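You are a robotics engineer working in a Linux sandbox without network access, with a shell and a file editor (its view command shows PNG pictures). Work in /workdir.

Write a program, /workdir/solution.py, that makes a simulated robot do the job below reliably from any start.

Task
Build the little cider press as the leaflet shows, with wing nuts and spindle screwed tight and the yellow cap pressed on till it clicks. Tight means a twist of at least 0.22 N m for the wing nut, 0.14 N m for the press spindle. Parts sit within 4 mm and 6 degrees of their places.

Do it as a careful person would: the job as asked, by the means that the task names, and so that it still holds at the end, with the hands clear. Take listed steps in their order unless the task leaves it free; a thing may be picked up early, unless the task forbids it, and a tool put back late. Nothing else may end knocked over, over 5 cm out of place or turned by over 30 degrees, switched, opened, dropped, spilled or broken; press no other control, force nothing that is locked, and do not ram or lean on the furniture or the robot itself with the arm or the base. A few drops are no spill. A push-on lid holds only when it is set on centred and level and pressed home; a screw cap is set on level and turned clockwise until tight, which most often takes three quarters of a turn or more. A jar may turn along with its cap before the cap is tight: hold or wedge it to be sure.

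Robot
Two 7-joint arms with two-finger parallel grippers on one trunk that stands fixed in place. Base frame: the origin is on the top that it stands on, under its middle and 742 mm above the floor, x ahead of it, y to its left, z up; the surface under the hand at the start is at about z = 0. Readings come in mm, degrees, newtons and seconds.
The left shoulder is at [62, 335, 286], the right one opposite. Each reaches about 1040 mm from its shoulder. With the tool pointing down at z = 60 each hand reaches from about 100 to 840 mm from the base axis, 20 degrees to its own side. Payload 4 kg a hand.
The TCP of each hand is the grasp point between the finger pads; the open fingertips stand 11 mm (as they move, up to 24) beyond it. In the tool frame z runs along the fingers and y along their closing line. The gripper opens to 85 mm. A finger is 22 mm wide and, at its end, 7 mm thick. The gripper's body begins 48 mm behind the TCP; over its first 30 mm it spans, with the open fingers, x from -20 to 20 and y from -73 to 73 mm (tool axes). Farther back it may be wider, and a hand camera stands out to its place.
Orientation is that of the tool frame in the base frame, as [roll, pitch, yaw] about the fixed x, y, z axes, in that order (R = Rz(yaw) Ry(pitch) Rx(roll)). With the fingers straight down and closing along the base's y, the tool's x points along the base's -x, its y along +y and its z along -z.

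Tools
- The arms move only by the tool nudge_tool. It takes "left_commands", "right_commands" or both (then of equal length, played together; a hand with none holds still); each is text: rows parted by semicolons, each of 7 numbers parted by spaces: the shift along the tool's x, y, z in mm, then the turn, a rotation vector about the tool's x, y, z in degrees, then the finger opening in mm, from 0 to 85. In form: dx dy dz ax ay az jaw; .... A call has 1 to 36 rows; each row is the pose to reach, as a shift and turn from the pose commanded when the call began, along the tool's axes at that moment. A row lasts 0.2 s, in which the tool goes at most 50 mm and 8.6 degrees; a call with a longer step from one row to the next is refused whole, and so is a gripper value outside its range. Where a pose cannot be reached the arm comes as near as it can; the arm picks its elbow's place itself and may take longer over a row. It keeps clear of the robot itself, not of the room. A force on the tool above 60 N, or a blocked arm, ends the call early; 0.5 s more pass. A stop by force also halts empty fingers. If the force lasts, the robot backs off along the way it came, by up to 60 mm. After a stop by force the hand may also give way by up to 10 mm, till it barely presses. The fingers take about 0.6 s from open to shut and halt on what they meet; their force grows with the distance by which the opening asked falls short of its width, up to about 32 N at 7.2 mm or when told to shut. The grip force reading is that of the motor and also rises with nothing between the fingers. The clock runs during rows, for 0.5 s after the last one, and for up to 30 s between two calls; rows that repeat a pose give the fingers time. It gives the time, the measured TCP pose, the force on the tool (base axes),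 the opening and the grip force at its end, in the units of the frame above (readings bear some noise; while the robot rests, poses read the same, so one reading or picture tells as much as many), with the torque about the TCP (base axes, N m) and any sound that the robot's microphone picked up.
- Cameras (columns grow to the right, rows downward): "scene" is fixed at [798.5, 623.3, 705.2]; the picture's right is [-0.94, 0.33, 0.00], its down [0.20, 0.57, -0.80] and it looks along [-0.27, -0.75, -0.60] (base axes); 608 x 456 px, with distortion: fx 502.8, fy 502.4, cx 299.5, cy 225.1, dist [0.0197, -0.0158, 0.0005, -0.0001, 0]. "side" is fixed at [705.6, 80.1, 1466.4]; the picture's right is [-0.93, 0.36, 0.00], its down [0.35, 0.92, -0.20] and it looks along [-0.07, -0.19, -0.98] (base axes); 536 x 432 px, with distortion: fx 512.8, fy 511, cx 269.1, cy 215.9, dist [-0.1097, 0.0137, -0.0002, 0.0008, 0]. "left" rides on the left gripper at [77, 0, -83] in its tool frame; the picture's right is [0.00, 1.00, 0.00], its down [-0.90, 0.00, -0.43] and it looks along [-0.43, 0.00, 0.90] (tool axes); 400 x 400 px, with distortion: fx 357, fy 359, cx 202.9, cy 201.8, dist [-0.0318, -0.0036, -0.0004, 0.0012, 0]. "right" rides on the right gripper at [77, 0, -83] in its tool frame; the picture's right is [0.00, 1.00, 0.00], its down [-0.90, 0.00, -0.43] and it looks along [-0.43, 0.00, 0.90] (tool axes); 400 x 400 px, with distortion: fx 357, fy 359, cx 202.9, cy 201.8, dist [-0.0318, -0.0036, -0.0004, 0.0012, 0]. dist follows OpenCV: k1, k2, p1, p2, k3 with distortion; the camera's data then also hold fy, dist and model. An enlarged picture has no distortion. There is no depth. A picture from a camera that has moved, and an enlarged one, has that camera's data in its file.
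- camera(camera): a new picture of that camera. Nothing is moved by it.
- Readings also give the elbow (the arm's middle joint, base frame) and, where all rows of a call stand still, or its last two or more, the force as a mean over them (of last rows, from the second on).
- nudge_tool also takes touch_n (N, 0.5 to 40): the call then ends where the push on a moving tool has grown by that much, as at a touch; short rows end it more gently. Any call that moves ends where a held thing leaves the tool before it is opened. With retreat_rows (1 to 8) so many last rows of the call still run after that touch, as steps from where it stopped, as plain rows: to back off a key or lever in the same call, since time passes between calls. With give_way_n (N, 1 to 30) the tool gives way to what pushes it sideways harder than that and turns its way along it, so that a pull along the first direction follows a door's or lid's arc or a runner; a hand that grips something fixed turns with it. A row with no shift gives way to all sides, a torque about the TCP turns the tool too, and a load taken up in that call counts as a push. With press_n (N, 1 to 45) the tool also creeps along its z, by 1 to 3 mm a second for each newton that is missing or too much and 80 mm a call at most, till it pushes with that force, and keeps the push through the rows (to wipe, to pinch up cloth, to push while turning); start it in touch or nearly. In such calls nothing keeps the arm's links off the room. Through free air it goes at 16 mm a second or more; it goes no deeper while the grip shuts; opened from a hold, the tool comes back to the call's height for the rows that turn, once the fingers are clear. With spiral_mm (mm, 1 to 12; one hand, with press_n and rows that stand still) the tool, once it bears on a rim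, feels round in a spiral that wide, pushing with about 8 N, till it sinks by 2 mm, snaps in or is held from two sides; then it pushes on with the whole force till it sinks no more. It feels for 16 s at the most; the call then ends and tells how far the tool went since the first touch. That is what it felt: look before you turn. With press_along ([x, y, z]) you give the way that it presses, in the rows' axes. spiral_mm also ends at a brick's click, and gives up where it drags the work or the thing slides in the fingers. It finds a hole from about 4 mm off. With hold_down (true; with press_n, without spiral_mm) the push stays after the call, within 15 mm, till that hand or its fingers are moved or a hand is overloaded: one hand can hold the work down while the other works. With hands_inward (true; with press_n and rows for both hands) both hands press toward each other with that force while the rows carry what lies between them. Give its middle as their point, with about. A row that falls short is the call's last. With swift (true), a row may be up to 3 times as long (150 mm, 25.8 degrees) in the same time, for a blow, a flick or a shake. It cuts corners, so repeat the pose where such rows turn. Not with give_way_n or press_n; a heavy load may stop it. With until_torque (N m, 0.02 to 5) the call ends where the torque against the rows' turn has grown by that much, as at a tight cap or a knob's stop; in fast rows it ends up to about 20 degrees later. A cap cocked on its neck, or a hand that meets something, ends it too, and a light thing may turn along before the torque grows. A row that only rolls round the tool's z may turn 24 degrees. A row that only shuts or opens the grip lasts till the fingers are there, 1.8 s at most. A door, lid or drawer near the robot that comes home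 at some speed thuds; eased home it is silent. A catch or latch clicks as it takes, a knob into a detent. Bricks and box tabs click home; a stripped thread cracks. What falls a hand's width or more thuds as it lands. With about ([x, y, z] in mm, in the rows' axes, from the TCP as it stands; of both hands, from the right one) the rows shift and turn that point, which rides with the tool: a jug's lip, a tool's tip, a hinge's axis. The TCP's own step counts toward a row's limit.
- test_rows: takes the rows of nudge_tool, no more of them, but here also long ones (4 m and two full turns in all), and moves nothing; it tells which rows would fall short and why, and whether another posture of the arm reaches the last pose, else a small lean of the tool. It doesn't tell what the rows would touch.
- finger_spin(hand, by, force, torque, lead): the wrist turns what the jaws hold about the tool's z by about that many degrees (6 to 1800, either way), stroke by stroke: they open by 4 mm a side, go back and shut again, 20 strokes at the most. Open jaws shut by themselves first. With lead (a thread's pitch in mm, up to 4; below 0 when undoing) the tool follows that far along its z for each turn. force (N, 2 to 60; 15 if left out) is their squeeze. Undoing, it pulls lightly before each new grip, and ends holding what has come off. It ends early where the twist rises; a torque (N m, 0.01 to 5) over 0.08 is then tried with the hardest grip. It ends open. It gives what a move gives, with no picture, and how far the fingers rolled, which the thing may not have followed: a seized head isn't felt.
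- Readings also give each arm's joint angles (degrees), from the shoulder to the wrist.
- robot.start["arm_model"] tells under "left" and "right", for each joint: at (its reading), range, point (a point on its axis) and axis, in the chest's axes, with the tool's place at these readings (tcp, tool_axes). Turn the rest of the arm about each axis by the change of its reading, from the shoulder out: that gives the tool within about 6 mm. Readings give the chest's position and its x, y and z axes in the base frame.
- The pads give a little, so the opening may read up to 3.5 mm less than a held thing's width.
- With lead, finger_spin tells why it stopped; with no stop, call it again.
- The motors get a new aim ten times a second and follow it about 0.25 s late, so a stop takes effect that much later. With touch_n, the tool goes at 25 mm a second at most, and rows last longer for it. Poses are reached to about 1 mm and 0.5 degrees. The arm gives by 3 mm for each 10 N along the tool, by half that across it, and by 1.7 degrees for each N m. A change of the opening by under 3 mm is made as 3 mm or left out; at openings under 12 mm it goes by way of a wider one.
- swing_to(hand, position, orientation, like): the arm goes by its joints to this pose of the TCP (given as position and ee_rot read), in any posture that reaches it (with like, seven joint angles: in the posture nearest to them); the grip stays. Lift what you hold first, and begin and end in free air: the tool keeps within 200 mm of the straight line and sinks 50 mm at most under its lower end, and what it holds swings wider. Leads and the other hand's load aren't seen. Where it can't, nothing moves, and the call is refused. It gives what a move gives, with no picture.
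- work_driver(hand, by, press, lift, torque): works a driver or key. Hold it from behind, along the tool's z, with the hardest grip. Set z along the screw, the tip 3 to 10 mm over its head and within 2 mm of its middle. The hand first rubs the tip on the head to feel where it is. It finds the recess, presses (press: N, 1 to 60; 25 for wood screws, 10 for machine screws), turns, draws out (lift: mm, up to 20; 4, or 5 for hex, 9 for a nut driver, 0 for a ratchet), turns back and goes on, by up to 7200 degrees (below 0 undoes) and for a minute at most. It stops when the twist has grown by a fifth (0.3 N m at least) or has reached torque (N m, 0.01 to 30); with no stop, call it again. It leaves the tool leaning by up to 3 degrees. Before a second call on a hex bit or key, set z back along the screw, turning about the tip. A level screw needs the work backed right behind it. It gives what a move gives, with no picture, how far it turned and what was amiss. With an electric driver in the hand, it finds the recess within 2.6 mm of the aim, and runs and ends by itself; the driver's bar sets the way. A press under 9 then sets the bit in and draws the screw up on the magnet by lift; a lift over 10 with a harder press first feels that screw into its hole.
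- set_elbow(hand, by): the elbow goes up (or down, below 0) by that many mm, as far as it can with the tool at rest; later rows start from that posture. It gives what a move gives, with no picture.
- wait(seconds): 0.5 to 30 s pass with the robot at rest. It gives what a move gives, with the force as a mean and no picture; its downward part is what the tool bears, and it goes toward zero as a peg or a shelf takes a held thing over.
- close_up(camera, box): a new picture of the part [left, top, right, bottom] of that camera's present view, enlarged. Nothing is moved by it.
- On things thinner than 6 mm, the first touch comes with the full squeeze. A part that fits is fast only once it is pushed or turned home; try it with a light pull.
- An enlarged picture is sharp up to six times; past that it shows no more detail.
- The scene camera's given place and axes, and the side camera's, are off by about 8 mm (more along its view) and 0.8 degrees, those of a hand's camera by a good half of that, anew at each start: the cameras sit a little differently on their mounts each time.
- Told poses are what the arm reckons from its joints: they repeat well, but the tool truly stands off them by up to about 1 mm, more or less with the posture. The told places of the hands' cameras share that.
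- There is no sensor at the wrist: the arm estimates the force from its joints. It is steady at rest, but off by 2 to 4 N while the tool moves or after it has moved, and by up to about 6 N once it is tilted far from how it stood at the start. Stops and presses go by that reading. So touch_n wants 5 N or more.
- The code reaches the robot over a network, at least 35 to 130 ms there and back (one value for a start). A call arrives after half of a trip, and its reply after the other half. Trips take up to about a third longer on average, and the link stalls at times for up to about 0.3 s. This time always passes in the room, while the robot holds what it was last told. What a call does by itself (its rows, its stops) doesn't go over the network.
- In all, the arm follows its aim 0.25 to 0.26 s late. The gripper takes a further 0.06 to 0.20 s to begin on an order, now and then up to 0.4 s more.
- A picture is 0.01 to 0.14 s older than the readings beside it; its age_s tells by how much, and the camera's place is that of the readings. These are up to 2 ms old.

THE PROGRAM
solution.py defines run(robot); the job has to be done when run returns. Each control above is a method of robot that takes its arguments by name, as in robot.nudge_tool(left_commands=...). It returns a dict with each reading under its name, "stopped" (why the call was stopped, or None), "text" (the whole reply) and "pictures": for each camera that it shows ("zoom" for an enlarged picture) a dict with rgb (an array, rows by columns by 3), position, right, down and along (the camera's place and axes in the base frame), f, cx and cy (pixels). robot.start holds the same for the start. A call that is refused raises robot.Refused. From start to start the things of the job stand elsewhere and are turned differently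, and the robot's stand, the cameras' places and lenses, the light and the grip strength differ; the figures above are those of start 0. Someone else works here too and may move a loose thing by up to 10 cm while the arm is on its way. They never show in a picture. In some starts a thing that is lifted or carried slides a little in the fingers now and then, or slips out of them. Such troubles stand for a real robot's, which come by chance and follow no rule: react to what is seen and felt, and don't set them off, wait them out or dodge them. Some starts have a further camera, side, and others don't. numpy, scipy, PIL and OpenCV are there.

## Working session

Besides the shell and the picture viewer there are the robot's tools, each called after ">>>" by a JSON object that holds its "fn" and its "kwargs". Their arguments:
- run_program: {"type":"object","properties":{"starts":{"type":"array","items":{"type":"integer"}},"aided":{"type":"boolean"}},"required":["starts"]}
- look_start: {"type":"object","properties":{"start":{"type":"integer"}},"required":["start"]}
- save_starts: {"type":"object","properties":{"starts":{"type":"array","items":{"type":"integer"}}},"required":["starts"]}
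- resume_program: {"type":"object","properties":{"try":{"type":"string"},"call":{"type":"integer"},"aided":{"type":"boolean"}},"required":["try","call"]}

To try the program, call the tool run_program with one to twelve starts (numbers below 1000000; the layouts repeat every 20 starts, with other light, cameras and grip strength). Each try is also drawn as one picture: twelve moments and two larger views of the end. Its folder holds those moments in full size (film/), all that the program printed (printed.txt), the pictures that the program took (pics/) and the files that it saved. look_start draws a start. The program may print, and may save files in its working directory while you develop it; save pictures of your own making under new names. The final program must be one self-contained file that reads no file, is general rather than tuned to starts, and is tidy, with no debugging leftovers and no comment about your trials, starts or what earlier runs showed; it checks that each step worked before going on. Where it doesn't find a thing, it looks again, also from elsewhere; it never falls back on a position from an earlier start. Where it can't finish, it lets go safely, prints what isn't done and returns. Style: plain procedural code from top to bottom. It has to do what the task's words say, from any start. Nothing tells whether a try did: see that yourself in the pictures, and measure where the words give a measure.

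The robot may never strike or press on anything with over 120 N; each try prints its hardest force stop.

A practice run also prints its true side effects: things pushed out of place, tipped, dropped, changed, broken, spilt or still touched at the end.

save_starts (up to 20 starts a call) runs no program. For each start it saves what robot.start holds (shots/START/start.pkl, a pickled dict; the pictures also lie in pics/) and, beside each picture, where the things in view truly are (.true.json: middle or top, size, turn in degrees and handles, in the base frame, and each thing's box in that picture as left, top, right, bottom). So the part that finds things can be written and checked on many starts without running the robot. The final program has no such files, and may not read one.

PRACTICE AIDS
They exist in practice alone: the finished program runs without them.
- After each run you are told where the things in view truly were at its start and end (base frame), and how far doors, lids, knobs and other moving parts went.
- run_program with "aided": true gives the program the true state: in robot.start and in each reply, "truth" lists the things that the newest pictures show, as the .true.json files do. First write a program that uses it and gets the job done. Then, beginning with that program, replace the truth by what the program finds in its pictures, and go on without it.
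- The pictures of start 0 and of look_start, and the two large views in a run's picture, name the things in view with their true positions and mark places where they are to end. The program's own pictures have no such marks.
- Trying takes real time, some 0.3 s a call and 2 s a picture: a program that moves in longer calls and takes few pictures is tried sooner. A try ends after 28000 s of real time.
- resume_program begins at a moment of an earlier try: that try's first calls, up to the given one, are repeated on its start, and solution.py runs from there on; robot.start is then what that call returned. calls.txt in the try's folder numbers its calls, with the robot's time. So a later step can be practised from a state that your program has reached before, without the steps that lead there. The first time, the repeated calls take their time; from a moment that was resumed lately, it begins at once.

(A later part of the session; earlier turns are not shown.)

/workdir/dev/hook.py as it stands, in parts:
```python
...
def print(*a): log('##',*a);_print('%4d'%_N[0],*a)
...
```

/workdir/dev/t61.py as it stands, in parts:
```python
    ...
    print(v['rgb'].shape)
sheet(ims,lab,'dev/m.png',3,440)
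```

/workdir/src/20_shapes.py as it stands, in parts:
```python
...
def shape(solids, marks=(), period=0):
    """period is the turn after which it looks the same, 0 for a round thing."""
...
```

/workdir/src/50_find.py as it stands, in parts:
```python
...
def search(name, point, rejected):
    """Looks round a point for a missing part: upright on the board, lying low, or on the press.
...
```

>>> {"fn": "run_program", "kwargs": {"starts": [66,67,68,69,70,71,72,73,74,75,76,77]}}

```text
start 66: the program ran to its end; ended at 1426 s after 824 calls; force stops 0; side effects: none; picture: runs/031_start66/film.png
truly, at the start (base frame, mm): oak stave middle [281.0, -323.0, 65.0], turned 45.0 degrees; oak stave middle [313.0, -291.0, 65.0], turned 45.0 degrees; oak stave middle [346.0, -258.0, 65.0], turned 45.0 degrees; oak stave middle [378.0, -225.0, 65.0], turned 45.0 degrees; oak stave middle [411.0, -193.0, 65.0], turned 45.0 degrees; oak stave middle [233.0, -275.0, 65.0], turned 45.0 degrees; oak stave middle [265.0, -242.0, 65.0], turned 45.0 degrees; oak stave middle [298.0, -210.0, 65.0], turned 45.0 degrees; oak stave middle [330.0, -177.0, 65.0], turned 45.0 degrees; oak stave middle [363.0, -145.0, 65.0], turned 45.0 degrees; steel hoop middle [209.0, -117.0, 24.0], turned 45.0 degrees; pressing plate middle [562.0, 265.0, 41.0], turned 45.0 degrees; pressing block middle [647.0, 371.0, 40.0], turned 45.0 degrees; cross beam middle [544.0, -42.0, 22.0], turned 45.0 degrees; press handle middle [658.0, 212.0, 19.0], turned 45.0 degrees; wing nut middle [732.0, 159.0, 24.0], turned 45.0 degrees
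truly, at the end (base frame, mm): oak stave middle [422.0, 12.0, 91.0], turned 81.0 degrees; oak stave middle [389.0, 29.0, 91.0], turned 45.0 degrees; oak stave middle [485.0, 44.0, 91.0], turned -27.0 degrees; oak stave middle [490.0, 81.0, 91.0], turned 9.0 degrees; oak stave middle [441.0, 130.0, 91.0], turned 81.0 degrees; oak stave middle [459.0, 18.0, 91.0], turned 117.0 degrees; oak stave middle [372.0, 62.0, 91.0], turned 9.0 degrees; oak stave middle [378.0, 98.0, 91.0], turned -27.0 degrees; oak stave middle [404.0, 124.0, 91.0], turned 117.0 degrees; oak stave middle [474.0, 114.0, 91.0], turned -135.0 degrees; steel hoop middle [433.0, 72.0, 135.0], turned 47.0 degrees; pressing plate middle [432.0, 71.0, 87.0], turned 45.0 degrees; pressing block middle [432.0, 72.0, 100.0], turned -135.0 degrees; cross beam middle [432.0, 71.0, 180.0], turned 45.0 degrees; press handle middle [432.0, 70.0, 213.0], turned 45.0 degrees; wing nut middle [508.0, 148.0, 201.0], turned -105.0 degrees
Trying again: the spindle has shifted.
The press is built.

start 67: the program ran to its end; ended at 1501 s after 858 calls; force stops 0; side effects: none; picture: runs/031_start67/film.png
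truly, at the start (base frame, mm): oak stave middle [627.0, -530.0, 65.0], turned 90.0 degrees; oak stave middle [627.0, -484.0, 65.0], turned 90.0 degrees; oak stave middle [627.0, -438.0, 65.0], turned 90.0 degrees; oak stave middle [627.0, -392.0, 65.0], turned 90.0 degrees; oak stave middle [627.0, -346.0, 65.0], turned 90.0 degrees; oak stave middle [559.0, -530.0, 65.0], turned 90.0 degrees; oak stave middle [559.0, -484.0, 65.0], turned 90.0 degrees; oak stave middle [559.0, -438.0, 65.0], turned 90.0 degrees; oak stave middle [559.0, -392.0, 65.0], turned 90.0 degrees; oak stave middle [559.0, -346.0, 65.0], turned 90.0 degrees; steel hoop middle [430.0, -435.0, 24.0], turned 90.0 degrees; pressing plate middle [410.0, 85.0, 41.0], turned 90.0 degrees; pressing block middle [395.0, 220.0, 40.0], turned 90.0 degrees; cross beam middle [615.0, -145.0, 22.0], turned 90.0 degrees; press handle middle [515.0, 115.0, 19.0], turned 90.0 degrees; wing nut middle [605.0, 130.0, 24.0], turned 90.0 degrees
truly, at the end (base frame, mm): oak stave middle [490.0, -193.0, 91.0], turned 127.0 degrees; oak stave middle [455.0, -204.0, 91.0], turned -90.0 degrees; oak stave middle [512.0, -126.0, 91.0], turned -162.0 degrees; oak stave middle [490.0, -97.0, 91.0], turned -126.0 degrees; oak stave middle [420.0, -96.0, 91.0], turned 126.0 degrees; oak stave middle [512.0, -163.0, 91.0], turned 162.0 degrees; oak stave middle [420.0, -193.0, 91.0], turned -127.0 degrees; oak stave middle [398.0, -163.0, 91.0], turned -162.0 degrees; oak stave middle [398.0, -126.0, 91.0], turned 162.0 degrees; oak stave middle [455.0, -84.0, 91.0], turned -90.0 degrees; steel hoop middle [456.0, -145.0, 135.0], turned 123.0 degrees; pressing plate middle [455.0, -145.0, 87.0], turned 94.0 degrees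; pressing block middle [455.0, -145.0, 100.0], turned 90.0 degrees; cross beam middle [455.0, -144.0, 180.0], turned 90.0 degrees; press handle middle [455.0, -144.0, 213.0], turned 91.0 degrees; wing nut middle [455.0, -36.0, 201.0], turned 91.0 degrees
The press is built.

start 68: the program ran to its end; ended at 1542 s after 898 calls; force stops 0; side effects: none; picture: runs/031_start68/film.png
truly, at the start (base frame, mm): oak stave middle [281.0, -323.0, 65.0], turned 45.0 degrees; oak stave middle [313.0, -291.0, 65.0], turned 45.0 degrees; oak stave middle [346.0, -258.0, 65.0], turned 45.0 degrees; oak stave middle [378.0, -225.0, 65.0], turned 45.0 degrees; oak stave middle [411.0, -193.0, 65.0], turned 45.0 degrees; oak stave middle [233.0, -275.0, 65.0], turned 45.0 degrees; oak stave middle [265.0, -242.0, 65.0], turned 45.0 degrees; oak stave middle [298.0, -210.0, 65.0], turned 45.0 degrees; oak stave middle [330.0, -177.0, 65.0], turned 45.0 degrees; oak stave middle [363.0, -145.0, 65.0], turned 45.0 degrees; steel hoop middle [209.0, -117.0, 24.0], turned 45.0 degrees; pressing plate middle [562.0, 265.0, 41.0], turned 45.0 degrees; pressing block middle [647.0, 371.0, 40.0], turned 45.0 degrees; cross beam middle [544.0, -42.0, 22.0], turned 45.0 degrees; press handle middle [658.0, 212.0, 19.0], turned 45.0 degrees; wing nut middle [732.0, 159.0, 24.0], turned 45.0 degrees
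truly, at the end (base frame, mm): oak stave middle [422.0, 12.0, 91.0], turned 81.0 degrees; oak stave middle [389.0, 28.0, 91.0], turned 46.0 degrees; oak stave middle [485.0, 44.0, 91.0], turned -27.0 degrees; oak stave middle [491.0, 80.0, 91.0], turned 9.0 degrees; oak stave middle [441.0, 130.0, 91.0], turned 81.0 degrees; oak stave middle [459.0, 17.0, 91.0], turned 117.0 degrees; oak stave middle [373.0, 61.0, 91.0], turned 9.0 degrees; oak stave middle [378.0, 98.0, 91.0], turned -27.0 degrees; oak stave middle [404.0, 124.0, 91.0], turned 117.0 degrees; oak stave middle [474.0, 113.0, 91.0], turned -135.0 degrees; steel hoop middle [432.0, 72.0, 135.0], turned 49.0 degrees; pressing plate middle [432.0, 70.0, 87.0], turned 38.0 degrees; pressing block middle [432.0, 70.0, 100.0], turned 45.0 degrees; cross beam middle [432.0, 70.0, 180.0], turned 45.0 degrees; press handle middle [432.0, 70.0, 213.0], turned 37.0 degrees; wing nut middle [508.0, 147.0, 201.0], turned -90.0 degrees
The press is built.

start 69: the program ran to its end; ended at 1467 s after 865 calls; force stops 0; side effects: none; picture: runs/031_start69/film.png
truly, at the start (base frame, mm): oak stave middle [627.0, -530.0, 65.0], turned 90.0 degrees; oak stave middle [627.0, -484.0, 65.0], turned 90.0 degrees; oak stave middle [627.0, -438.0, 65.0], turned 90.0 degrees; oak stave middle [627.0, -392.0, 65.0], turned 90.0 degrees; oak stave middle [627.0, -346.0, 65.0], turned 90.0 degrees; oak stave middle [559.0, -530.0, 65.0], turned 90.0 degrees; oak stave middle [559.0, -484.0, 65.0], turned 90.0 degrees; oak stave middle [559.0, -438.0, 65.0], turned 90.0 degrees; oak stave middle [559.0, -392.0, 65.0], turned 90.0 degrees; oak stave middle [559.0, -346.0, 65.0], turned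 90.0 degrees; steel hoop middle [430.0, -435.0, 24.0], turned 90.0 degrees; pressing plate middle [410.0, 85.0, 41.0], turned 90.0 degrees; pressing block middle [395.0, 220.0, 40.0], turned 90.0 degrees; cross beam middle [615.0, -145.0, 22.0], turned 90.0 degrees; press handle middle [515.0, 115.0, 19.0], turned 90.0 degrees; wing nut middle [605.0, 130.0, 24.0], turned 90.0 degrees
truly, at the end (base frame, mm): oak stave middle [490.0, -193.0, 91.0], turned 126.0 degrees; oak stave middle [455.0, -205.0, 91.0], turned -90.0 degrees; oak stave middle [512.0, -126.0, 91.0], turned -162.0 degrees; oak stave middle [490.0, -96.0, 91.0], turned -126.0 degrees; oak stave middle [420.0, -96.0, 91.0], turned 125.0 degrees; oak stave middle [512.0, -163.0, 91.0], turned 162.0 degrees; oak stave middle [420.0, -194.0, 91.0], turned -126.0 degrees; oak stave middle [398.0, -163.0, 91.0], turned -162.0 degrees; oak stave middle [398.0, -126.0, 91.0], turned 162.0 degrees; oak stave middle [455.0, -85.0, 91.0], turned -90.0 degrees; steel hoop middle [455.0, -145.0, 135.0], turned 121.0 degrees; pressing plate middle [455.0, -145.0, 87.0], turned 92.0 degrees; pressing block middle [454.0, -145.0, 100.0], turned 89.0 degrees; cross beam middle [455.0, -145.0, 180.0], turned 90.0 degrees; press handle middle [455.0, -145.0, 213.0], turned 89.0 degrees; wing nut middle [455.0, -37.0, 201.0], turned 129.0 degrees
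Trying again: the stave slipped out of the fingers.
Trying again: the block slipped out of the fingers.
Trying again: the spindle has shifted.
The press is built.

start 70: the program ran to its end; ended at 1959 s after 1022 calls; force stops 0; side effects: none; picture: runs/031_start70/film.png
truly, at the start (base frame, mm): oak stave middle [627.0, -530.0, 65.0], turned 90.0 degrees; oak stave middle [627.0, -484.0, 65.0], turned 90.0 degrees; oak stave middle [627.0, -438.0, 65.0], turned 90.0 degrees; oak stave middle [627.0, -392.0, 65.0], turned 90.0 degrees; oak stave middle [627.0, -346.0, 65.0], turned 90.0 degrees; oak stave middle [559.0, -530.0, 65.0], turned 90.0 degrees; oak stave middle [559.0, -484.0, 65.0], turned 90.0 degrees; oak stave middle [559.0, -438.0, 65.0], turned 90.0 degrees; oak stave middle [559.0, -392.0, 65.0], turned 90.0 degrees; oak stave middle [559.0, -346.0, 65.0], turned 90.0 degrees; steel hoop middle [430.0, -435.0, 24.0], turned 90.0 degrees; pressing plate middle [410.0, 85.0, 41.0], turned 90.0 degrees; pressing block middle [395.0, 220.0, 40.0], turned 90.0 degrees; cross beam middle [615.0, -145.0, 22.0], turned 90.0 degrees; press handle middle [515.0, 115.0, 19.0], turned 90.0 degrees; wing nut middle [605.0, 130.0, 24.0], turned 90.0 degrees
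truly, at the end (base frame, mm): oak stave middle [512.0, -163.0, 91.0], turned 162.0 degrees; oak stave middle [490.0, -193.0, 91.0], turned 126.0 degrees; oak stave middle [512.0, -126.0, 91.0], turned -162.0 degrees; oak stave middle [490.0, -96.0, 91.0], turned -126.0 degrees; oak stave middle [420.0, -96.0, 91.0], turned 126.0 degrees; oak stave middle [455.0, -205.0, 91.0], turned -90.0 degrees; oak stave middle [420.0, -193.0, 91.0], turned -126.0 degrees; oak stave middle [398.0, -163.0, 91.0], turned -162.0 degrees; oak stave middle [398.0, -126.0, 91.0], turned 162.0 degrees; oak stave middle [455.0, -84.0, 91.0], turned -90.0 degrees; steel hoop middle [456.0, -144.0, 135.0], turned 124.0 degrees; pressing plate middle [455.0, -144.0, 87.0], turned 93.0 degrees; pressing block middle [456.0, -144.0, 100.0], turned 90.0 degrees; cross beam middle [455.0, -145.0, 180.0], turned 90.0 degrees; press handle middle [455.0, -145.0, 213.0], turned 91.0 degrees; wing nut middle [455.0, -37.0, 201.0], turned 121.0 degrees
Trying again: the stave slipped out of the fingers.
The press is built.

start 71: the program ran to its end; ended at 1411 s after 829 calls; force stops 0; side effects: none; picture: runs/031_start71/film.png
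truly, at the start (base frame, mm): oak stave middle [281.0, -323.0, 65.0], turned 45.0 degrees; oak stave middle [313.0, -291.0, 65.0], turned 45.0 degrees; oak stave middle [346.0, -258.0, 65.0], turned 45.0 degrees; oak stave middle [378.0, -225.0, 65.0], turned 45.0 degrees; oak stave middle [411.0, -193.0, 65.0], turned 45.0 degrees; oak stave middle [233.0, -275.0, 65.0], turned 45.0 degrees; oak stave middle [265.0, -242.0, 65.0], turned 45.0 degrees; oak stave middle [298.0, -210.0, 65.0], turned 45.0 degrees; oak stave middle [330.0, -177.0, 65.0], turned 45.0 degrees; oak stave middle [363.0, -145.0, 65.0], turned 45.0 degrees; steel hoop middle [209.0, -117.0, 24.0], turned 45.0 degrees; pressing plate middle [562.0, 265.0, 41.0], turned 45.0 degrees; pressing block middle [647.0, 371.0, 40.0], turned 45.0 degrees; cross beam middle [544.0, -42.0, 22.0], turned 45.0 degrees; press handle middle [658.0, 212.0, 19.0], turned 45.0 degrees; wing nut middle [732.0, 159.0, 24.0], turned 45.0 degrees
truly, at the end (base frame, mm): oak stave middle [421.0, 12.0, 91.0], turned 81.0 degrees; oak stave middle [388.0, 29.0, 91.0], turned 44.0 degrees; oak stave middle [484.0, 44.0, 91.0], turned -27.0 degrees; oak stave middle [490.0, 80.0, 91.0], turned 9.0 degrees; oak stave middle [441.0, 130.0, 91.0], turned 81.0 degrees; oak stave middle [458.0, 17.0, 91.0], turned 117.0 degrees; oak stave middle [372.0, 62.0, 91.0], turned 9.0 degrees; oak stave middle [378.0, 99.0, 91.0], turned -27.0 degrees; oak stave middle [404.0, 124.0, 91.0], turned 117.0 degrees; oak stave middle [473.0, 114.0, 91.0], turned -135.0 degrees; steel hoop middle [431.0, 71.0, 135.0], turned 41.0 degrees; pressing plate middle [431.0, 71.0, 87.0], turned 51.0 degrees; pressing block middle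 [431.0, 71.0, 100.0], turned -135.0 degrees; cross beam middle [431.0, 71.0, 180.0], turned 45.0 degrees; press handle middle [431.0, 71.0, 213.0], turned -129.0 degrees; wing nut middle [508.0, 147.0, 201.0], turned -97.0 degrees
Trying again: the block is not where it was seen.
Trying again: the spindle has shifted.
The press is built.

start 72: the program ran to its end; ended at 1384 s after 805 calls; force stops 0; side effects: none; picture: runs/031_start72/film.png
truly, at the start (base frame, mm): oak stave middle [627.0, -530.0, 65.0], turned 90.0 degrees; oak stave middle [627.0, -484.0, 65.0], turned 90.0 degrees; oak stave middle [627.0, -438.0, 65.0], turned 90.0 degrees; oak stave middle [627.0, -392.0, 65.0], turned 90.0 degrees; oak stave middle [627.0, -346.0, 65.0], turned 90.0 degrees; oak stave middle [559.0, -530.0, 65.0], turned 90.0 degrees; oak stave middle [559.0, -484.0, 65.0], turned 90.0 degrees; oak stave middle [559.0, -438.0, 65.0], turned 90.0 degrees; oak stave middle [559.0, -392.0, 65.0], turned 90.0 degrees; oak stave middle [559.0, -346.0, 65.0], turned 90.0 degrees; steel hoop middle [430.0, -435.0, 24.0], turned 90.0 degrees; pressing plate middle [410.0, 85.0, 41.0], turned 90.0 degrees; pressing block middle [395.0, 220.0, 40.0], turned 90.0 degrees; cross beam middle [615.0, -145.0, 22.0], turned 90.0 degrees; press handle middle [515.0, 115.0, 19.0], turned 90.0 degrees; wing nut middle [605.0, 130.0, 24.0], turned 90.0 degrees
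truly, at the end (base frame, mm): oak stave middle [490.0, -193.0, 91.0], turned 126.0 degrees; oak stave middle [455.0, -204.0, 91.0], turned -89.0 degrees; oak stave middle [512.0, -126.0, 91.0], turned -161.0 degrees; oak stave middle [490.0, -96.0, 91.0], turned -126.0 degrees; oak stave middle [420.0, -96.0, 91.0], turned 126.0 degrees; oak stave middle [511.0, -163.0, 91.0], turned 162.0 degrees; oak stave middle [420.0, -193.0, 91.0], turned -126.0 degrees; oak stave middle [398.0, -163.0, 91.0], turned -162.0 degrees; oak stave middle [398.0, -126.0, 91.0], turned 163.0 degrees; oak stave middle [454.0, -84.0, 91.0], turned -90.0 degrees; steel hoop middle [455.0, -144.0, 135.0], turned 120.0 degrees; pressing plate middle [455.0, -144.0, 87.0], turned 91.0 degrees; pressing block middle [455.0, -144.0, 100.0], turned 90.0 degrees; cross beam middle [455.0, -144.0, 180.0], turned 90.0 degrees; press handle middle [456.0, -144.0, 213.0], turned 88.0 degrees; wing nut middle [455.0, -37.0, 201.0], turned 117.0 degrees
The press is built.

start 73: the program ran to its end; ended at 1501 s after 842 calls; force stops 0; side effects: none; picture: runs/031_start73/film.png
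truly, at the start (base frame, mm): oak stave middle [281.0, -323.0, 65.0], turned 45.0 degrees; oak stave middle [313.0, -291.0, 65.0], turned 45.0 degrees; oak stave middle [346.0, -258.0, 65.0], turned 45.0 degrees; oak stave middle [378.0, -225.0, 65.0], turned 45.0 degrees; oak stave middle [411.0, -193.0, 65.0], turned 45.0 degrees; oak stave middle [233.0, -275.0, 65.0], turned 45.0 degrees; oak stave middle [265.0, -242.0, 65.0], turned 45.0 degrees; oak stave middle [298.0, -210.0, 65.0], turned 45.0 degrees; oak stave middle [330.0, -177.0, 65.0], turned 45.0 degrees; oak stave middle [363.0, -145.0, 65.0], turned 45.0 degrees; steel hoop middle [209.0, -117.0, 24.0], turned 45.0 degrees; pressing plate middle [562.0, 265.0, 41.0], turned 45.0 degrees; pressing block middle [647.0, 371.0, 40.0], turned 45.0 degrees; cross beam middle [544.0, -42.0, 22.0], turned 45.0 degrees; press handle middle [658.0, 212.0, 19.0], turned 45.0 degrees; wing nut middle [732.0, 159.0, 24.0], turned 45.0 degrees
truly, at the end (base frame, mm): oak stave middle [423.0, 12.0, 91.0], turned 81.0 degrees; oak stave middle [459.0, 18.0, 91.0], turned 117.0 degrees; oak stave middle [485.0, 44.0, 91.0], turned -27.0 degrees; oak stave middle [491.0, 80.0, 91.0], turned 9.0 degrees; oak stave middle [441.0, 130.0, 91.0], turned 81.0 degrees; oak stave middle [390.0, 29.0, 91.0], turned 45.0 degrees; oak stave middle [372.0, 62.0, 91.0], turned 9.0 degrees; oak stave middle [378.0, 98.0, 91.0], turned -27.0 degrees; oak stave middle [405.0, 124.0, 91.0], turned 117.0 degrees; oak stave middle [474.0, 114.0, 91.0], turned -135.0 degrees; steel hoop middle [432.0, 70.0, 135.0], turned -110.0 degrees; pressing plate middle [432.0, 71.0, 87.0], turned 51.0 degrees; pressing block middle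 [433.0, 72.0, 100.0], turned 45.0 degrees; cross beam middle [432.0, 72.0, 180.0], turned 45.0 degrees; press handle middle [432.0, 72.0, 213.0], turned -133.0 degrees; wing nut middle [508.0, 147.0, 201.0], turned -100.0 degrees
Trying again: the stave slipped out of the fingers.
The press is built.

start 74: the program ran to its end; ended at 1422 s after 806 calls; force stops 0; side effects: none; picture: runs/031_start74/film.png
truly, at the start (base frame, mm): oak stave middle [577.0, -480.0, 65.0], turned 90.0 degrees; oak stave middle [577.0, -434.0, 65.0], turned 90.0 degrees; oak stave middle [577.0, -388.0, 65.0], turned 90.0 degrees; oak stave middle [577.0, -342.0, 65.0], turned 90.0 degrees; oak stave middle [577.0, -296.0, 65.0], turned 90.0 degrees; oak stave middle [509.0, -480.0, 65.0], turned 90.0 degrees; oak stave middle [509.0, -434.0, 65.0], turned 90.0 degrees; oak stave middle [509.0, -388.0, 65.0], turned 90.0 degrees; oak stave middle [509.0, -342.0, 65.0], turned 90.0 degrees; oak stave middle [509.0, -296.0, 65.0], turned 90.0 degrees; steel hoop middle [380.0, -385.0, 24.0], turned 90.0 degrees; pressing plate middle [360.0, 135.0, 41.0], turned 90.0 degrees; pressing block middle [345.0, 270.0, 40.0], turned 90.0 degrees; cross beam middle [565.0, -95.0, 22.0], turned 90.0 degrees; press handle middle [465.0, 165.0, 19.0], turned 90.0 degrees; wing nut middle [555.0, 180.0, 24.0], turned 90.0 degrees
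truly, at the end (base frame, mm): oak stave middle [440.0, -143.0, 91.0], turned -54.0 degrees; oak stave middle [405.0, -155.0, 91.0], turned -90.0 degrees; oak stave middle [462.0, -76.0, 91.0], turned -162.0 degrees; oak stave middle [440.0, -47.0, 91.0], turned -126.0 degrees; oak stave middle [348.0, -76.0, 91.0], turned -18.0 degrees; oak stave middle [462.0, -113.0, 91.0], turned 162.0 degrees; oak stave middle [370.0, -143.0, 91.0], turned -126.0 degrees; oak stave middle [348.0, -113.0, 91.0], turned -162.0 degrees; oak stave middle [370.0, -46.0, 91.0], turned 126.0 degrees; oak stave middle [405.0, -35.0, 91.0], turned 90.0 degrees; steel hoop middle [406.0, -95.0, 135.0], turned 123.0 degrees; pressing plate middle [405.0, -94.0, 87.0], turned 91.0 degrees; pressing block middle [405.0, -94.0, 100.0], turned 90.0 degrees; cross beam middle [405.0, -94.0, 180.0], turned 90.0 degrees; press handle middle [405.0, -94.0, 213.0], turned 89.0 degrees; wing nut middle [405.0, 13.0, 201.0], turned 127.0 degrees
The press is built.

start 75: the program ran to its end; ended at 1420 s after 842 calls; force stops 0; side effects: none; picture: runs/031_start75/film.png
truly, at the start (base frame, mm): oak stave middle [627.0, -530.0, 65.0], turned 90.0 degrees; oak stave middle [627.0, -484.0, 65.0], turned 90.0 degrees; oak stave middle [627.0, -438.0, 65.0], turned 90.0 degrees; oak stave middle [627.0, -392.0, 65.0], turned 90.0 degrees; oak stave middle [627.0, -346.0, 65.0], turned 90.0 degrees; oak stave middle [559.0, -530.0, 65.0], turned 90.0 degrees; oak stave middle [559.0, -484.0, 65.0], turned 90.0 degrees; oak stave middle [559.0, -438.0, 65.0], turned 90.0 degrees; oak stave middle [559.0, -392.0, 65.0], turned 90.0 degrees; oak stave middle [559.0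, -346.0, 65.0], turned 90.0 degrees; steel hoop middle [430.0, -435.0, 24.0], turned 90.0 degrees; pressing plate middle [410.0, 85.0, 41.0], turned 90.0 degrees; pressing block middle [395.0, 220.0, 40.0], turned 90.0 degrees; cross beam middle [615.0, -145.0, 22.0], turned 90.0 degrees; press handle middle [515.0, 115.0, 19.0], turned 90.0 degrees; wing nut middle [605.0, 130.0, 24.0], turned 90.0 degrees
truly, at the end (base frame, mm): oak stave middle [490.0, -193.0, 91.0], turned 126.0 degrees; oak stave middle [455.0, -205.0, 91.0], turned -90.0 degrees; oak stave middle [512.0, -126.0, 91.0], turned -162.0 degrees; oak stave middle [490.0, -96.0, 91.0], turned -126.0 degrees; oak stave middle [398.0, -126.0, 91.0], turned 162.0 degrees; oak stave middle [512.0, -163.0, 91.0], turned 161.0 degrees; oak stave middle [420.0, -193.0, 91.0], turned -126.0 degrees; oak stave middle [398.0, -163.0, 91.0], turned -162.0 degrees; oak stave middle [419.0, -96.0, 91.0], turned 126.0 degrees; oak stave middle [455.0, -84.0, 91.0], turned -90.0 degrees; steel hoop middle [455.0, -144.0, 135.0], turned 119.0 degrees; pressing plate middle [456.0, -145.0, 87.0], turned 78.0 degrees; pressing block middle [457.0, -144.0, 100.0], turned 90.0 degrees; cross beam middle [455.0, -144.0, 180.0], turned 90.0 degrees; press handle middle [456.0, -144.0, 213.0], turned 91.0 degrees; wing nut middle [455.0, -37.0, 201.0], turned 103.0 degrees
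The press is built.

start 76: the program ran to its end; ended at 1422 s after 833 calls; force stops 0; side effects: none; picture: runs/031_start76/film.png
truly, at the start (base frame, mm): oak stave middle [281.0, -323.0, 65.0], turned 45.0 degrees; oak stave middle [313.0, -291.0, 65.0], turned 45.0 degrees; oak stave middle [346.0, -258.0, 65.0], turned 45.0 degrees; oak stave middle [378.0, -226.0, 65.0], turned 45.0 degrees; oak stave middle [411.0, -193.0, 65.0], turned 45.0 degrees; oak stave middle [233.0, -275.0, 65.0], turned 45.0 degrees; oak stave middle [265.0, -243.0, 65.0], turned 45.0 degrees; oak stave middle [298.0, -210.0, 65.0], turned 45.0 degrees; oak stave middle [330.0, -177.0, 65.0], turned 45.0 degrees; oak stave middle [363.0, -145.0, 65.0], turned 45.0 degrees; steel hoop middle [209.0, -117.0, 24.0], turned 45.0 degrees; pressing plate middle [562.0, 265.0, 41.0], turned 45.0 degrees; pressing block middle [647.0, 371.0, 40.0], turned 45.0 degrees; cross beam middle [544.0, -42.0, 22.0], turned 45.0 degrees; press handle middle [658.0, 212.0, 19.0], turned 45.0 degrees; wing nut middle [732.0, 159.0, 24.0], turned 45.0 degrees
truly, at the end (base frame, mm): oak stave middle [422.0, 12.0, 91.0], turned 81.0 degrees; oak stave middle [389.0, 29.0, 91.0], turned 45.0 degrees; oak stave middle [485.0, 44.0, 91.0], turned -27.0 degrees; oak stave middle [490.0, 80.0, 91.0], turned 9.0 degrees; oak stave middle [441.0, 130.0, 91.0], turned 81.0 degrees; oak stave middle [459.0, 18.0, 91.0], turned 117.0 degrees; oak stave middle [372.0, 62.0, 91.0], turned 9.0 degrees; oak stave middle [378.0, 98.0, 91.0], turned -27.0 degrees; oak stave middle [405.0, 124.0, 91.0], turned 117.0 degrees; oak stave middle [474.0, 113.0, 91.0], turned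 -135.0 degrees; steel hoop middle [432.0, 72.0, 135.0], turned 43.0 degrees; pressing plate middle [431.0, 72.0, 87.0], turned 49.0 degrees; pressing block middle [432.0, 72.0, 100.0], turned -135.0 degrees; cross beam middle [432.0, 71.0, 180.0], turned 45.0 degrees; press handle middle [432.0, 70.0, 213.0], turned 42.0 degrees; wing nut middle [508.0, 147.0, 201.0], turned -103.0 degrees
Trying again: the stave slipped out of the fingers.
The press is built.

start 77: the program ran to its end; ended at 1362 s after 802 calls; force stops 0; side effects: none; picture: runs/031_start77/film.png
truly, at the start (base frame, mm): oak stave middle [281.0, -323.0, 65.0], turned 45.0 degrees; oak stave middle [313.0, -291.0, 65.0], turned 45.0 degrees; oak stave middle [346.0, -258.0, 65.0], turned 45.0 degrees; oak stave middle [378.0, -225.0, 65.0], turned 45.0 degrees; oak stave middle [411.0, -193.0, 65.0], turned 45.0 degrees; oak stave middle [233.0, -275.0, 65.0], turned 45.0 degrees; oak stave middle [265.0, -242.0, 65.0], turned 45.0 degrees; oak stave middle [298.0, -210.0, 65.0], turned 45.0 degrees; oak stave middle [330.0, -177.0, 65.0], turned 45.0 degrees; oak stave middle [363.0, -145.0, 65.0], turned 45.0 degrees; steel hoop middle [209.0, -117.0, 24.0], turned 45.0 degrees; pressing plate middle [562.0, 265.0, 41.0], turned 45.0 degrees; pressing block middle [647.0, 371.0, 40.0], turned 45.0 degrees; cross beam middle [544.0, -42.0, 22.0], turned 45.0 degrees; press handle middle [658.0, 212.0, 19.0], turned 45.0 degrees; wing nut middle [732.0, 159.0, 24.0], turned 45.0 degrees
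truly, at the end (base frame, mm): oak stave middle [422.0, 12.0, 91.0], turned 81.0 degrees; oak stave middle [389.0, 30.0, 91.0], turned 45.0 degrees; oak stave middle [485.0, 44.0, 91.0], turned -27.0 degrees; oak stave middle [490.0, 81.0, 91.0], turned 8.0 degrees; oak stave middle [441.0, 130.0, 91.0], turned 81.0 degrees; oak stave middle [458.0, 18.0, 91.0], turned 117.0 degrees; oak stave middle [372.0, 62.0, 91.0], turned 9.0 degrees; oak stave middle [378.0, 99.0, 91.0], turned -27.0 degrees; oak stave middle [404.0, 125.0, 91.0], turned 117.0 degrees; oak stave middle [473.0, 113.0, 91.0], turned -135.0 degrees; steel hoop middle [432.0, 72.0, 135.0], turned 49.0 degrees; pressing plate middle [431.0, 71.0, 87.0], turned 48.0 degrees; pressing block middle [432.0, 70.0, 100.0], turned 45.0 degrees; cross beam middle [432.0, 71.0, 180.0], turned 45.0 degrees; press handle middle [432.0, 71.0, 213.0], turned -132.0 degrees; wing nut middle [508.0, 148.0, 201.0], turned -110.0 degrees
The press is built.
```

```bash
cd /workdir; cmp solution.py old/clean_031.py && cmp solution.py runs/031_start77/solution.py && echo same; ls runs/031_start68 runs/031_start68/film; ls runs/031_start68/pics | tail -12; tail -12 runs/031_start68/calls.txt | cut -c1-200
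```

```text
same
runs/031_start68:
calls.txt
film
film.png
pics
printed.txt
solution.py

runs/031_start68/film:
00_0s.png
01_34s.png
02_87s.png
03_132s.png
04_244s.png
05_378s.png
06_523s.png
07_798s.png
08_938s.png
09_1098s.png
10_1354s.png
11_1542s.png
920_zoom.json
920_zoom.png
925_zoom.json
925_zoom.png
933_zoom.json
933_zoom.png
938_zoom.json
938_zoom.png
945_zoom.json
945_zoom.png
956_zoom.json
956_zoom.png
887 1525.5 s nudge_tool
888 1526.4 s nudge_tool
889 1527.9 s nudge_tool
890 1529.3 s nudge_tool
891 1530.8 s nudge_tool
892 1532.2 s nudge_tool
893 1533.6 s nudge_tool
894 1534.7 s nudge_tool
895 1536.3 s nudge_tool
896 1537.5 s wait
897 1537.6 s close_up
898 1542.2 s nudge_tool
```

```bash
cd /workdir && cat > dev/fin.py <<'E'
import sys,glob,re,cv2,numpy as np
rows=[[],[]]
for d in sorted(glob.glob(f'runs/{sys.argv[1]}_start*')):
    z=sorted(glob.glob(d+'/pics/*_zoom.png'),key=lambda p:int(re.search(r'/(\d+)_zoom',p)[1]))[-1]
    a=cv2.resize(cv2.imread(z),(240,240));cv2.putText(a,d.split('start')[1],(5,22),0,.7,(255,255,255),2)
    f=cv2.imread(sorted(glob.glob(d+'/film/*.png'))[-1]);b,g,r=[f[...,k].astype(float)+12 for k in range(3)]
    m=cv2.blur(((r>2.2*g)&(g<1.35*b)).astype(np.float32),(61,61));m[:f.shape[0]//4]=0;y,x=np.unravel_index(m.argmax(),m.shape);s=f.shape[0]//5
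    c=cv2.resize(cv2.getRectSubPix(f,(2*s,2*s),(float(x),float(y))),(240,240),interpolation=cv2.INTER_CUBIC)
    rows[0].append(np.vstack([a,c]))
R=rows[0]+[np.zeros_like(rows[0][0])]*(-len(rows[0])%6)
cv2.imwrite('dev/m.png',np.vstack([np.hstack(R[k:k+6]) for k in range(0,len(R),6)]))
E
python3 dev/fin.py 031
```

```text
(no output)
```

View /workdir/dev/m.png

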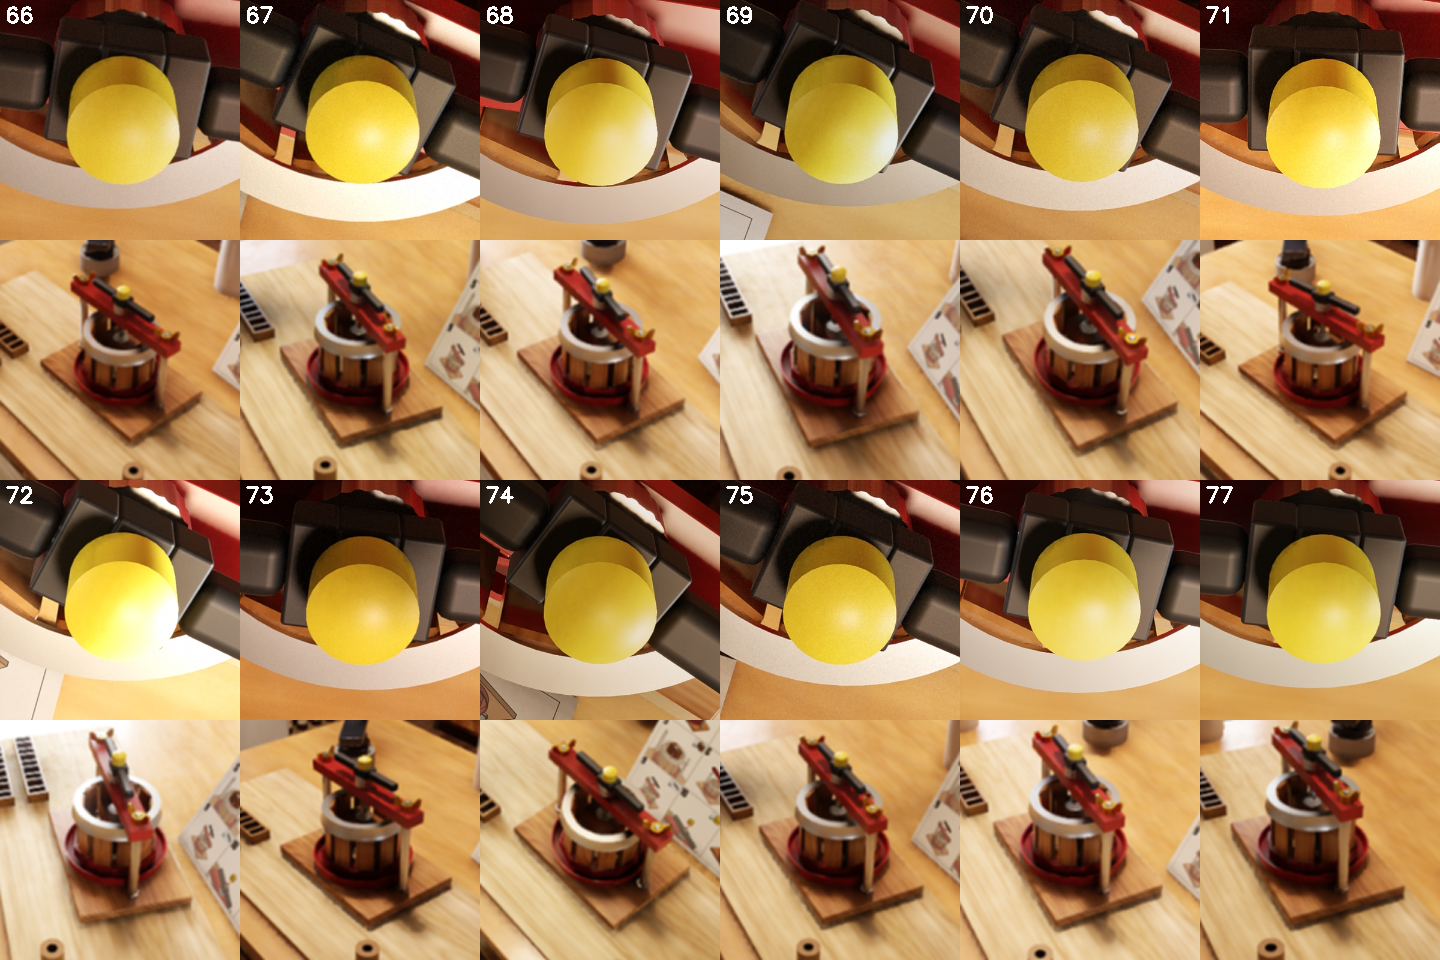

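```bash
cd /workdir && cat > dev/t70.py <<'E'
import glob,re,numpy as np
num=lambda s:[float(x) for x in re.findall(r'-?\d+\.?\d*',s)]
for d in sorted(glob.glob('runs/02[789]_*')+glob.glob('runs/030_*')):
    L=open(d+'/log.txt').read().split('\n')
    i=[k for k,l in enumerate(L) if 'let_go spindle' in l]
    if not i: continue
    L=L[i[-1]:];j=[k for k,l in enumerate(L) if '===== handle' in l]
    if not j: continue
    L=L[:j[0]];loc=[num(re.search(r'spindle \[(.*?)\]',l)[1]) for l in L if ' locate ' in l and 'spindle [' in l]
    R=[l for l in L if 'send roll' in l];tot=0
    for l in R:
        n=int(re.search(r'(left|right) (\d+) \[',l)[2]);e=num(re.search(r' e \[(.*?)\]',l)[1])[5]
        tot+=(180 if n==8 else 23*n-11.5)+e
    nt=sum('send tighten' in l for l in L);first=R[0]
    print(d[6:].replace('_start','_'),'let',num(L[0].split('frame')[1])[:3],'loc',loc[0],'dyaw %5.1f'%((loc[-1][5]-loc[0][5]+45)%90-45),'turn %4.0f'%(tot+4*nt),'nloc',len(loc),'| e',re.search(r' e \[(.*?)\]',first)[1].split()[:5],'F',re.search(r' F \[(.*?)\]',first)[1].split())
E
python3 dev/t70.py | tr -d "',"
```

```text
27_20 let [0.5 -0.1 145.0] loc [-0.2 -0.5 9.4 -0.5 0.5 89.1] dyaw  24.0 turn 2308 nloc 6 | e [-0.2 0.6 -0.7 0.1 0.2] F [-1.8 1.5 -1.4]
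27_21 let [-1.4 -1.9 145.5] loc [-0.1 -0.4 11.3 -0.3 0.3 87.5] dyaw -14.7 turn 2211 nloc 3 | e [-1.2 -0.2 -0.1 0.1 -0.1] F [-2.6 3.1 -0.7]
27_22 let [0.0 -0.2 144.3] loc [0.5 0.0 10.8 -0.2 -0.6 2.6] dyaw  -2.5 turn 2179 nloc 3 | e [-0.8 -0.8 -0.1 0.2 -0.4] F [0.3 -0.8 0.3]
27_23 let [-0.6 -0.3 145.0] loc [-0.2 -0.1 10.4 -0.3 0.0 0.8] dyaw  -2.6 turn 2173 nloc 3 | e [-0.2 -0.5 0.3 0.3 -0.1] F [3.2 0.4 2.5]
27_25 let [1.3 0.3 144.5] loc [0.2 -0.3 10.6 0.2 -0.4 2.6] dyaw   2.5 turn 2162 nloc 3 | e [1.3 1. 0.6 0.2 0.4] F [-7.1 -0.8 -0.1]
27_26 let [0.2 0.7 144.7] loc [0.2 -0.2 10.1 -0.1 -0.3 1.9] dyaw   0.8 turn 2181 nloc 4 | e [-0.4 -0. 0.4 0. -0.4] F [3.6 2.3 3.1]
27_27 let [0.8 0.6 144.8] loc [0.0 -0.4 11.1 -0.4 0.4 89.0] dyaw   0.2 turn 2158 nloc 3 | e [-1.1 -0.1 1. 0.1 0.] F [-1.1 1.4 0.2]
27_28 let [-0.2 0.6 145.1] loc [0.3 -0.0 10.8 0.0 -0.4 2.9] dyaw   0.1 turn 2176 nloc 3 | e [-0.6 -0.2 0.9 0.1 0.1] F [-1.8 2.5 1.9]
27_29 let [-0.1 -0.3 145.0] loc [-0.2 -0.5 12.0 -0.5 0.3 88.8] dyaw   1.9 turn 2194 nloc 6 | e [-1.4 -0.2 0.3 0.1 -0.2] F [-4.4 0.9 2.]
28_30 let [-0.4 -0.4 144.6] loc [0.2 -0.0 10.3 -0.4 -0.1 88.1] dyaw   0.2 turn 2193 nloc 5 | e [0.2 0. 0.5 0.2 -0.1] F [0.7 0.8 -0.8]
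28_31 let [-0.0 -0.2 144.5] loc [0.3 -0.3 11.4 -0.1 -0.4 1.1] dyaw  -0.1 turn 2181 nloc 7 | e [0.1 0. 0.2 0.2 0.1] F [0.2 0.1 1.1]
28_32 let [-0.5 0.6 144.8] loc [-0.5 0.1 10.0 0.0 0.6 0.0] dyaw   0.1 turn 2195 nloc 4 | e [0.6 0.1 0.5 0.1 0.] F [-1.2 -3.2 2.1]
28_33 let [-0.3 0.2 144.5] loc [0.2 -0.3 11.0 -0.0 -0.4 1.4] dyaw  -1.9 turn 2161 nloc 4 | e [0.3 -0. 0.5 -0. -0.] F [-0.4 -0.5 1.1]
28_34 let [-0.5 0.8 145.1] loc [0.4 -0.1 9.6 -1.0 0.1 83.5] dyaw   3.2 turn 2168 nloc 3 | e [-0.9 0.2 0.4 0. -0.] F [-2.1 0.7 0.6]
28_35 let [0.6 0.2 145.0] loc [0.1 -0.5 10.8 -0.6 0.1 1.3] dyaw  -0.6 turn 2168 nloc 3 | e [0.8 0.6 0.7 0.1 -0.2] F [1.8 -1.9 -0.3]
28_37 let [-0.0 -0.4 144.5] loc [-0.2 -0.2 11.2 -0.3 -0.0 8.2] dyaw  -1.8 turn 2197 nloc 4 | e [0.7 0.3 0.4 0.2 0.2] F [-5.2 -1.8 1.9]
28_38 let [-0.4 1.0 145.2] loc [0.4 -0.2 11.0 -0.4 -0.3 83.5] dyaw  -2.2 turn 2173 nloc 3 | e [-0.4 0.1 1.7 0. -0.2] F [-1.7 -2.1 0.4]
28_39 let [-0.1 -0.4 144.9] loc [0.1 -0.3 10.0 -0.5 -0.2 -1.9] dyaw   2.2 turn 2163 nloc 7 | e [0.4 0. 1. 0.2 -0.1] F [0.4 -3.4 0.1]
28_40 let [-1.3 0.6 144.5] loc [0.5 -0.1 10.4 -0.0 -0.6 0.3] dyaw  -0.7 turn 2159 nloc 3 | e [0.6 -0. 0.9 0.2 -0.2] F [-1.4 -1.5 0.6]
28_41 let [0.9 1.0 145.2] loc [-0.5 0.1 10.9 0.6 0.3 86.7] dyaw   0.9 turn 2178 nloc 3 | e [0.4 0.4 0.1 0.1 -0.3] F [-1.4 -2.8 1.4]
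29_43 let [0.1 -0.8 144.3] loc [-0.2 -0.3 11.6 -0.3 0.3 89.0] dyaw   2.1 turn 2162 nloc 5 | e [-0.2 0.6 0.1 0.2 0.2] F [-2.5 -2. 0.3]
29_45 let [0.2 -0.8 145.1] loc [-0.2 -0.2 11.0 -0.4 -0.2 -3.6] dyaw   0.1 turn 2178 nloc 3 | e [0.4 0.1 0.3 0.1 0.] F [0.8 -2.5 -1.]
29_46 let [-1.5 0.5 144.1] loc [-0.4 0.1 11.6 0.4 0.2 84.4] dyaw   1.6 turn 2182 nloc 4 | e [-0.2 0.2 0.8 0.1 0.1] F [-2.5 -2.3 2.4]
29_48 let [-0.3 -0.3 144.9] loc [-0.2 -0.3 10.6 -0.4 0.4 79.8] dyaw  -1.5 turn 2199 nloc 3 | e [-0.2 -0. 0.9 0.1 -0.2] F [-0.1 -0.1 1.8]
29_49 let [0.1 -1.0 144.6] loc [0.4 -0.1 9.8 -0.3 -0.7 88.1] dyaw   3.7 turn 2161 nloc 4 | e [0.2 0.4 0.8 0.1 -0.3] F [-1.9 0.3 -1.4]
29_52 let [-0.0 0.4 144.7] loc [0.3 -0.0 10.8 0.3 -0.4 -2.2] dyaw  -0.6 turn 2188 nloc 3 | e [-0.3 -0.2 1.3 0.2 0.2] F [1.9 -5.1 1.4]
29_53 let [-1.0 -0.1 144.4] loc [-0.4 0.1 9.9 -0.1 0.6 -0.7] dyaw  -0.3 turn 2170 nloc 3 | e [-0.3 0.3 -0. 0. -0.3] F [-0.9 -2.1 -1.2]
30_54 let [-0.4 0.6 145.4] loc [0.4 -0.0 10.1 -0.1 -0.5 -0.4] dyaw  -0.1 turn 2177 nloc 3 | e [0.2 0.5 0.5 0.2 -0.3] F [-0.4 -2.3 1.1]
30_55 let [-0.2 -0.1 145.8] loc [0.4 -0.0 11.4 -0.5 -0.1 88.9] dyaw   3.8 turn 2209 nloc 6 | e [0.2 0.3 0.9 0.2 -0.1] F [-0.7 -3.1 -0.7]
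30_56 let [-0.9 -0.4 144.8] loc [0.2 0.4 11.8 0.5 0.2 -0.1] dyaw   1.7 turn 2166 nloc 5 | e [0.8 0.4 0.2 -0. 0.1] F [-2.3 -4.4 2.2]
30_57 let [0.8 0.4 144.6] loc [-0.2 -0.4 11.2 -0.2 0.4 89.1] dyaw   2.1 turn 2180 nloc 3 | e [1.7 1.1 -0.1 0.1 0.] F [-2.2 0.6 -1.]
30_58 let [-1.0 0.4 144.7] loc [0.5 -0.0 11.2 -0.2 -0.7 88.9] dyaw   1.8 turn 2164 nloc 5 | e [0.3 0.1 -0. 0.1 0.1] F [-1.2 -0.8 0.1]
30_59 let [0.6 -1.0 145.1] loc [0.7 -0.0 11.6 -0.5 -0.6 88.8] dyaw  -0.1 turn 2168 nloc 3 | e [0.2 1.1 0.3 0.2 -0.2] F [-2.6 -5.3 -1.1]
30_60 let [0.5 0.7 144.5] loc [-0.2 -0.5 10.4 -0.3 0.6 89.6] dyaw   0.4 turn 2166 nloc 3 | e [0.4 0.2 0.2 0.2 -0.2] F [-0.9 -1.9 -0.7]
30_61 let [0.6 0.5 144.9] loc [0.4 -0.0 11.1 -0.4 -0.4 89.9] dyaw   0.8 turn 2178 nloc 8 | e [-0.3 -0. 0.7 0.1 -0.2] F [-0.3 -2.1 0.5]
30_62 let [-0.3 -0.7 145.1] loc [0.4 0.1 10.3 0.1 -0.4 3.3] dyaw   1.5 turn 2182 nloc 3 | e [-0.1 0.4 0.6 0.2 -0.2] F [0.7 -1.4 1.4]
30_63 let [-0.8 -0.5 144.4] loc [0.4 -0.1 10.5 -0.1 -0.5 2.1] dyaw   0.2 turn 2164 nloc 3 | e [0.6 0.1 0.6 0.1 0.2] F [-4. -5.1 0.6]
30_64 let [0.0 0.2 146.2] loc [0.5 -0.1 10.9 -0.1 -0.4 -2.9] dyaw -15.1 turn 2177 nloc 3 | e [0.3 0.3 0.4 0.2 -0.1] F [-2.8 -1.8 0.]
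30_65 let [0.7 -0.8 145.0] loc [-0.3 -0.3 11.4 -0.5 0.1 86.3] dyaw   1.9 turn 2171 nloc 6 | e [0.7 0.5 0.4 0. -0.3] F [-3.2 1.8 -1.7]
```

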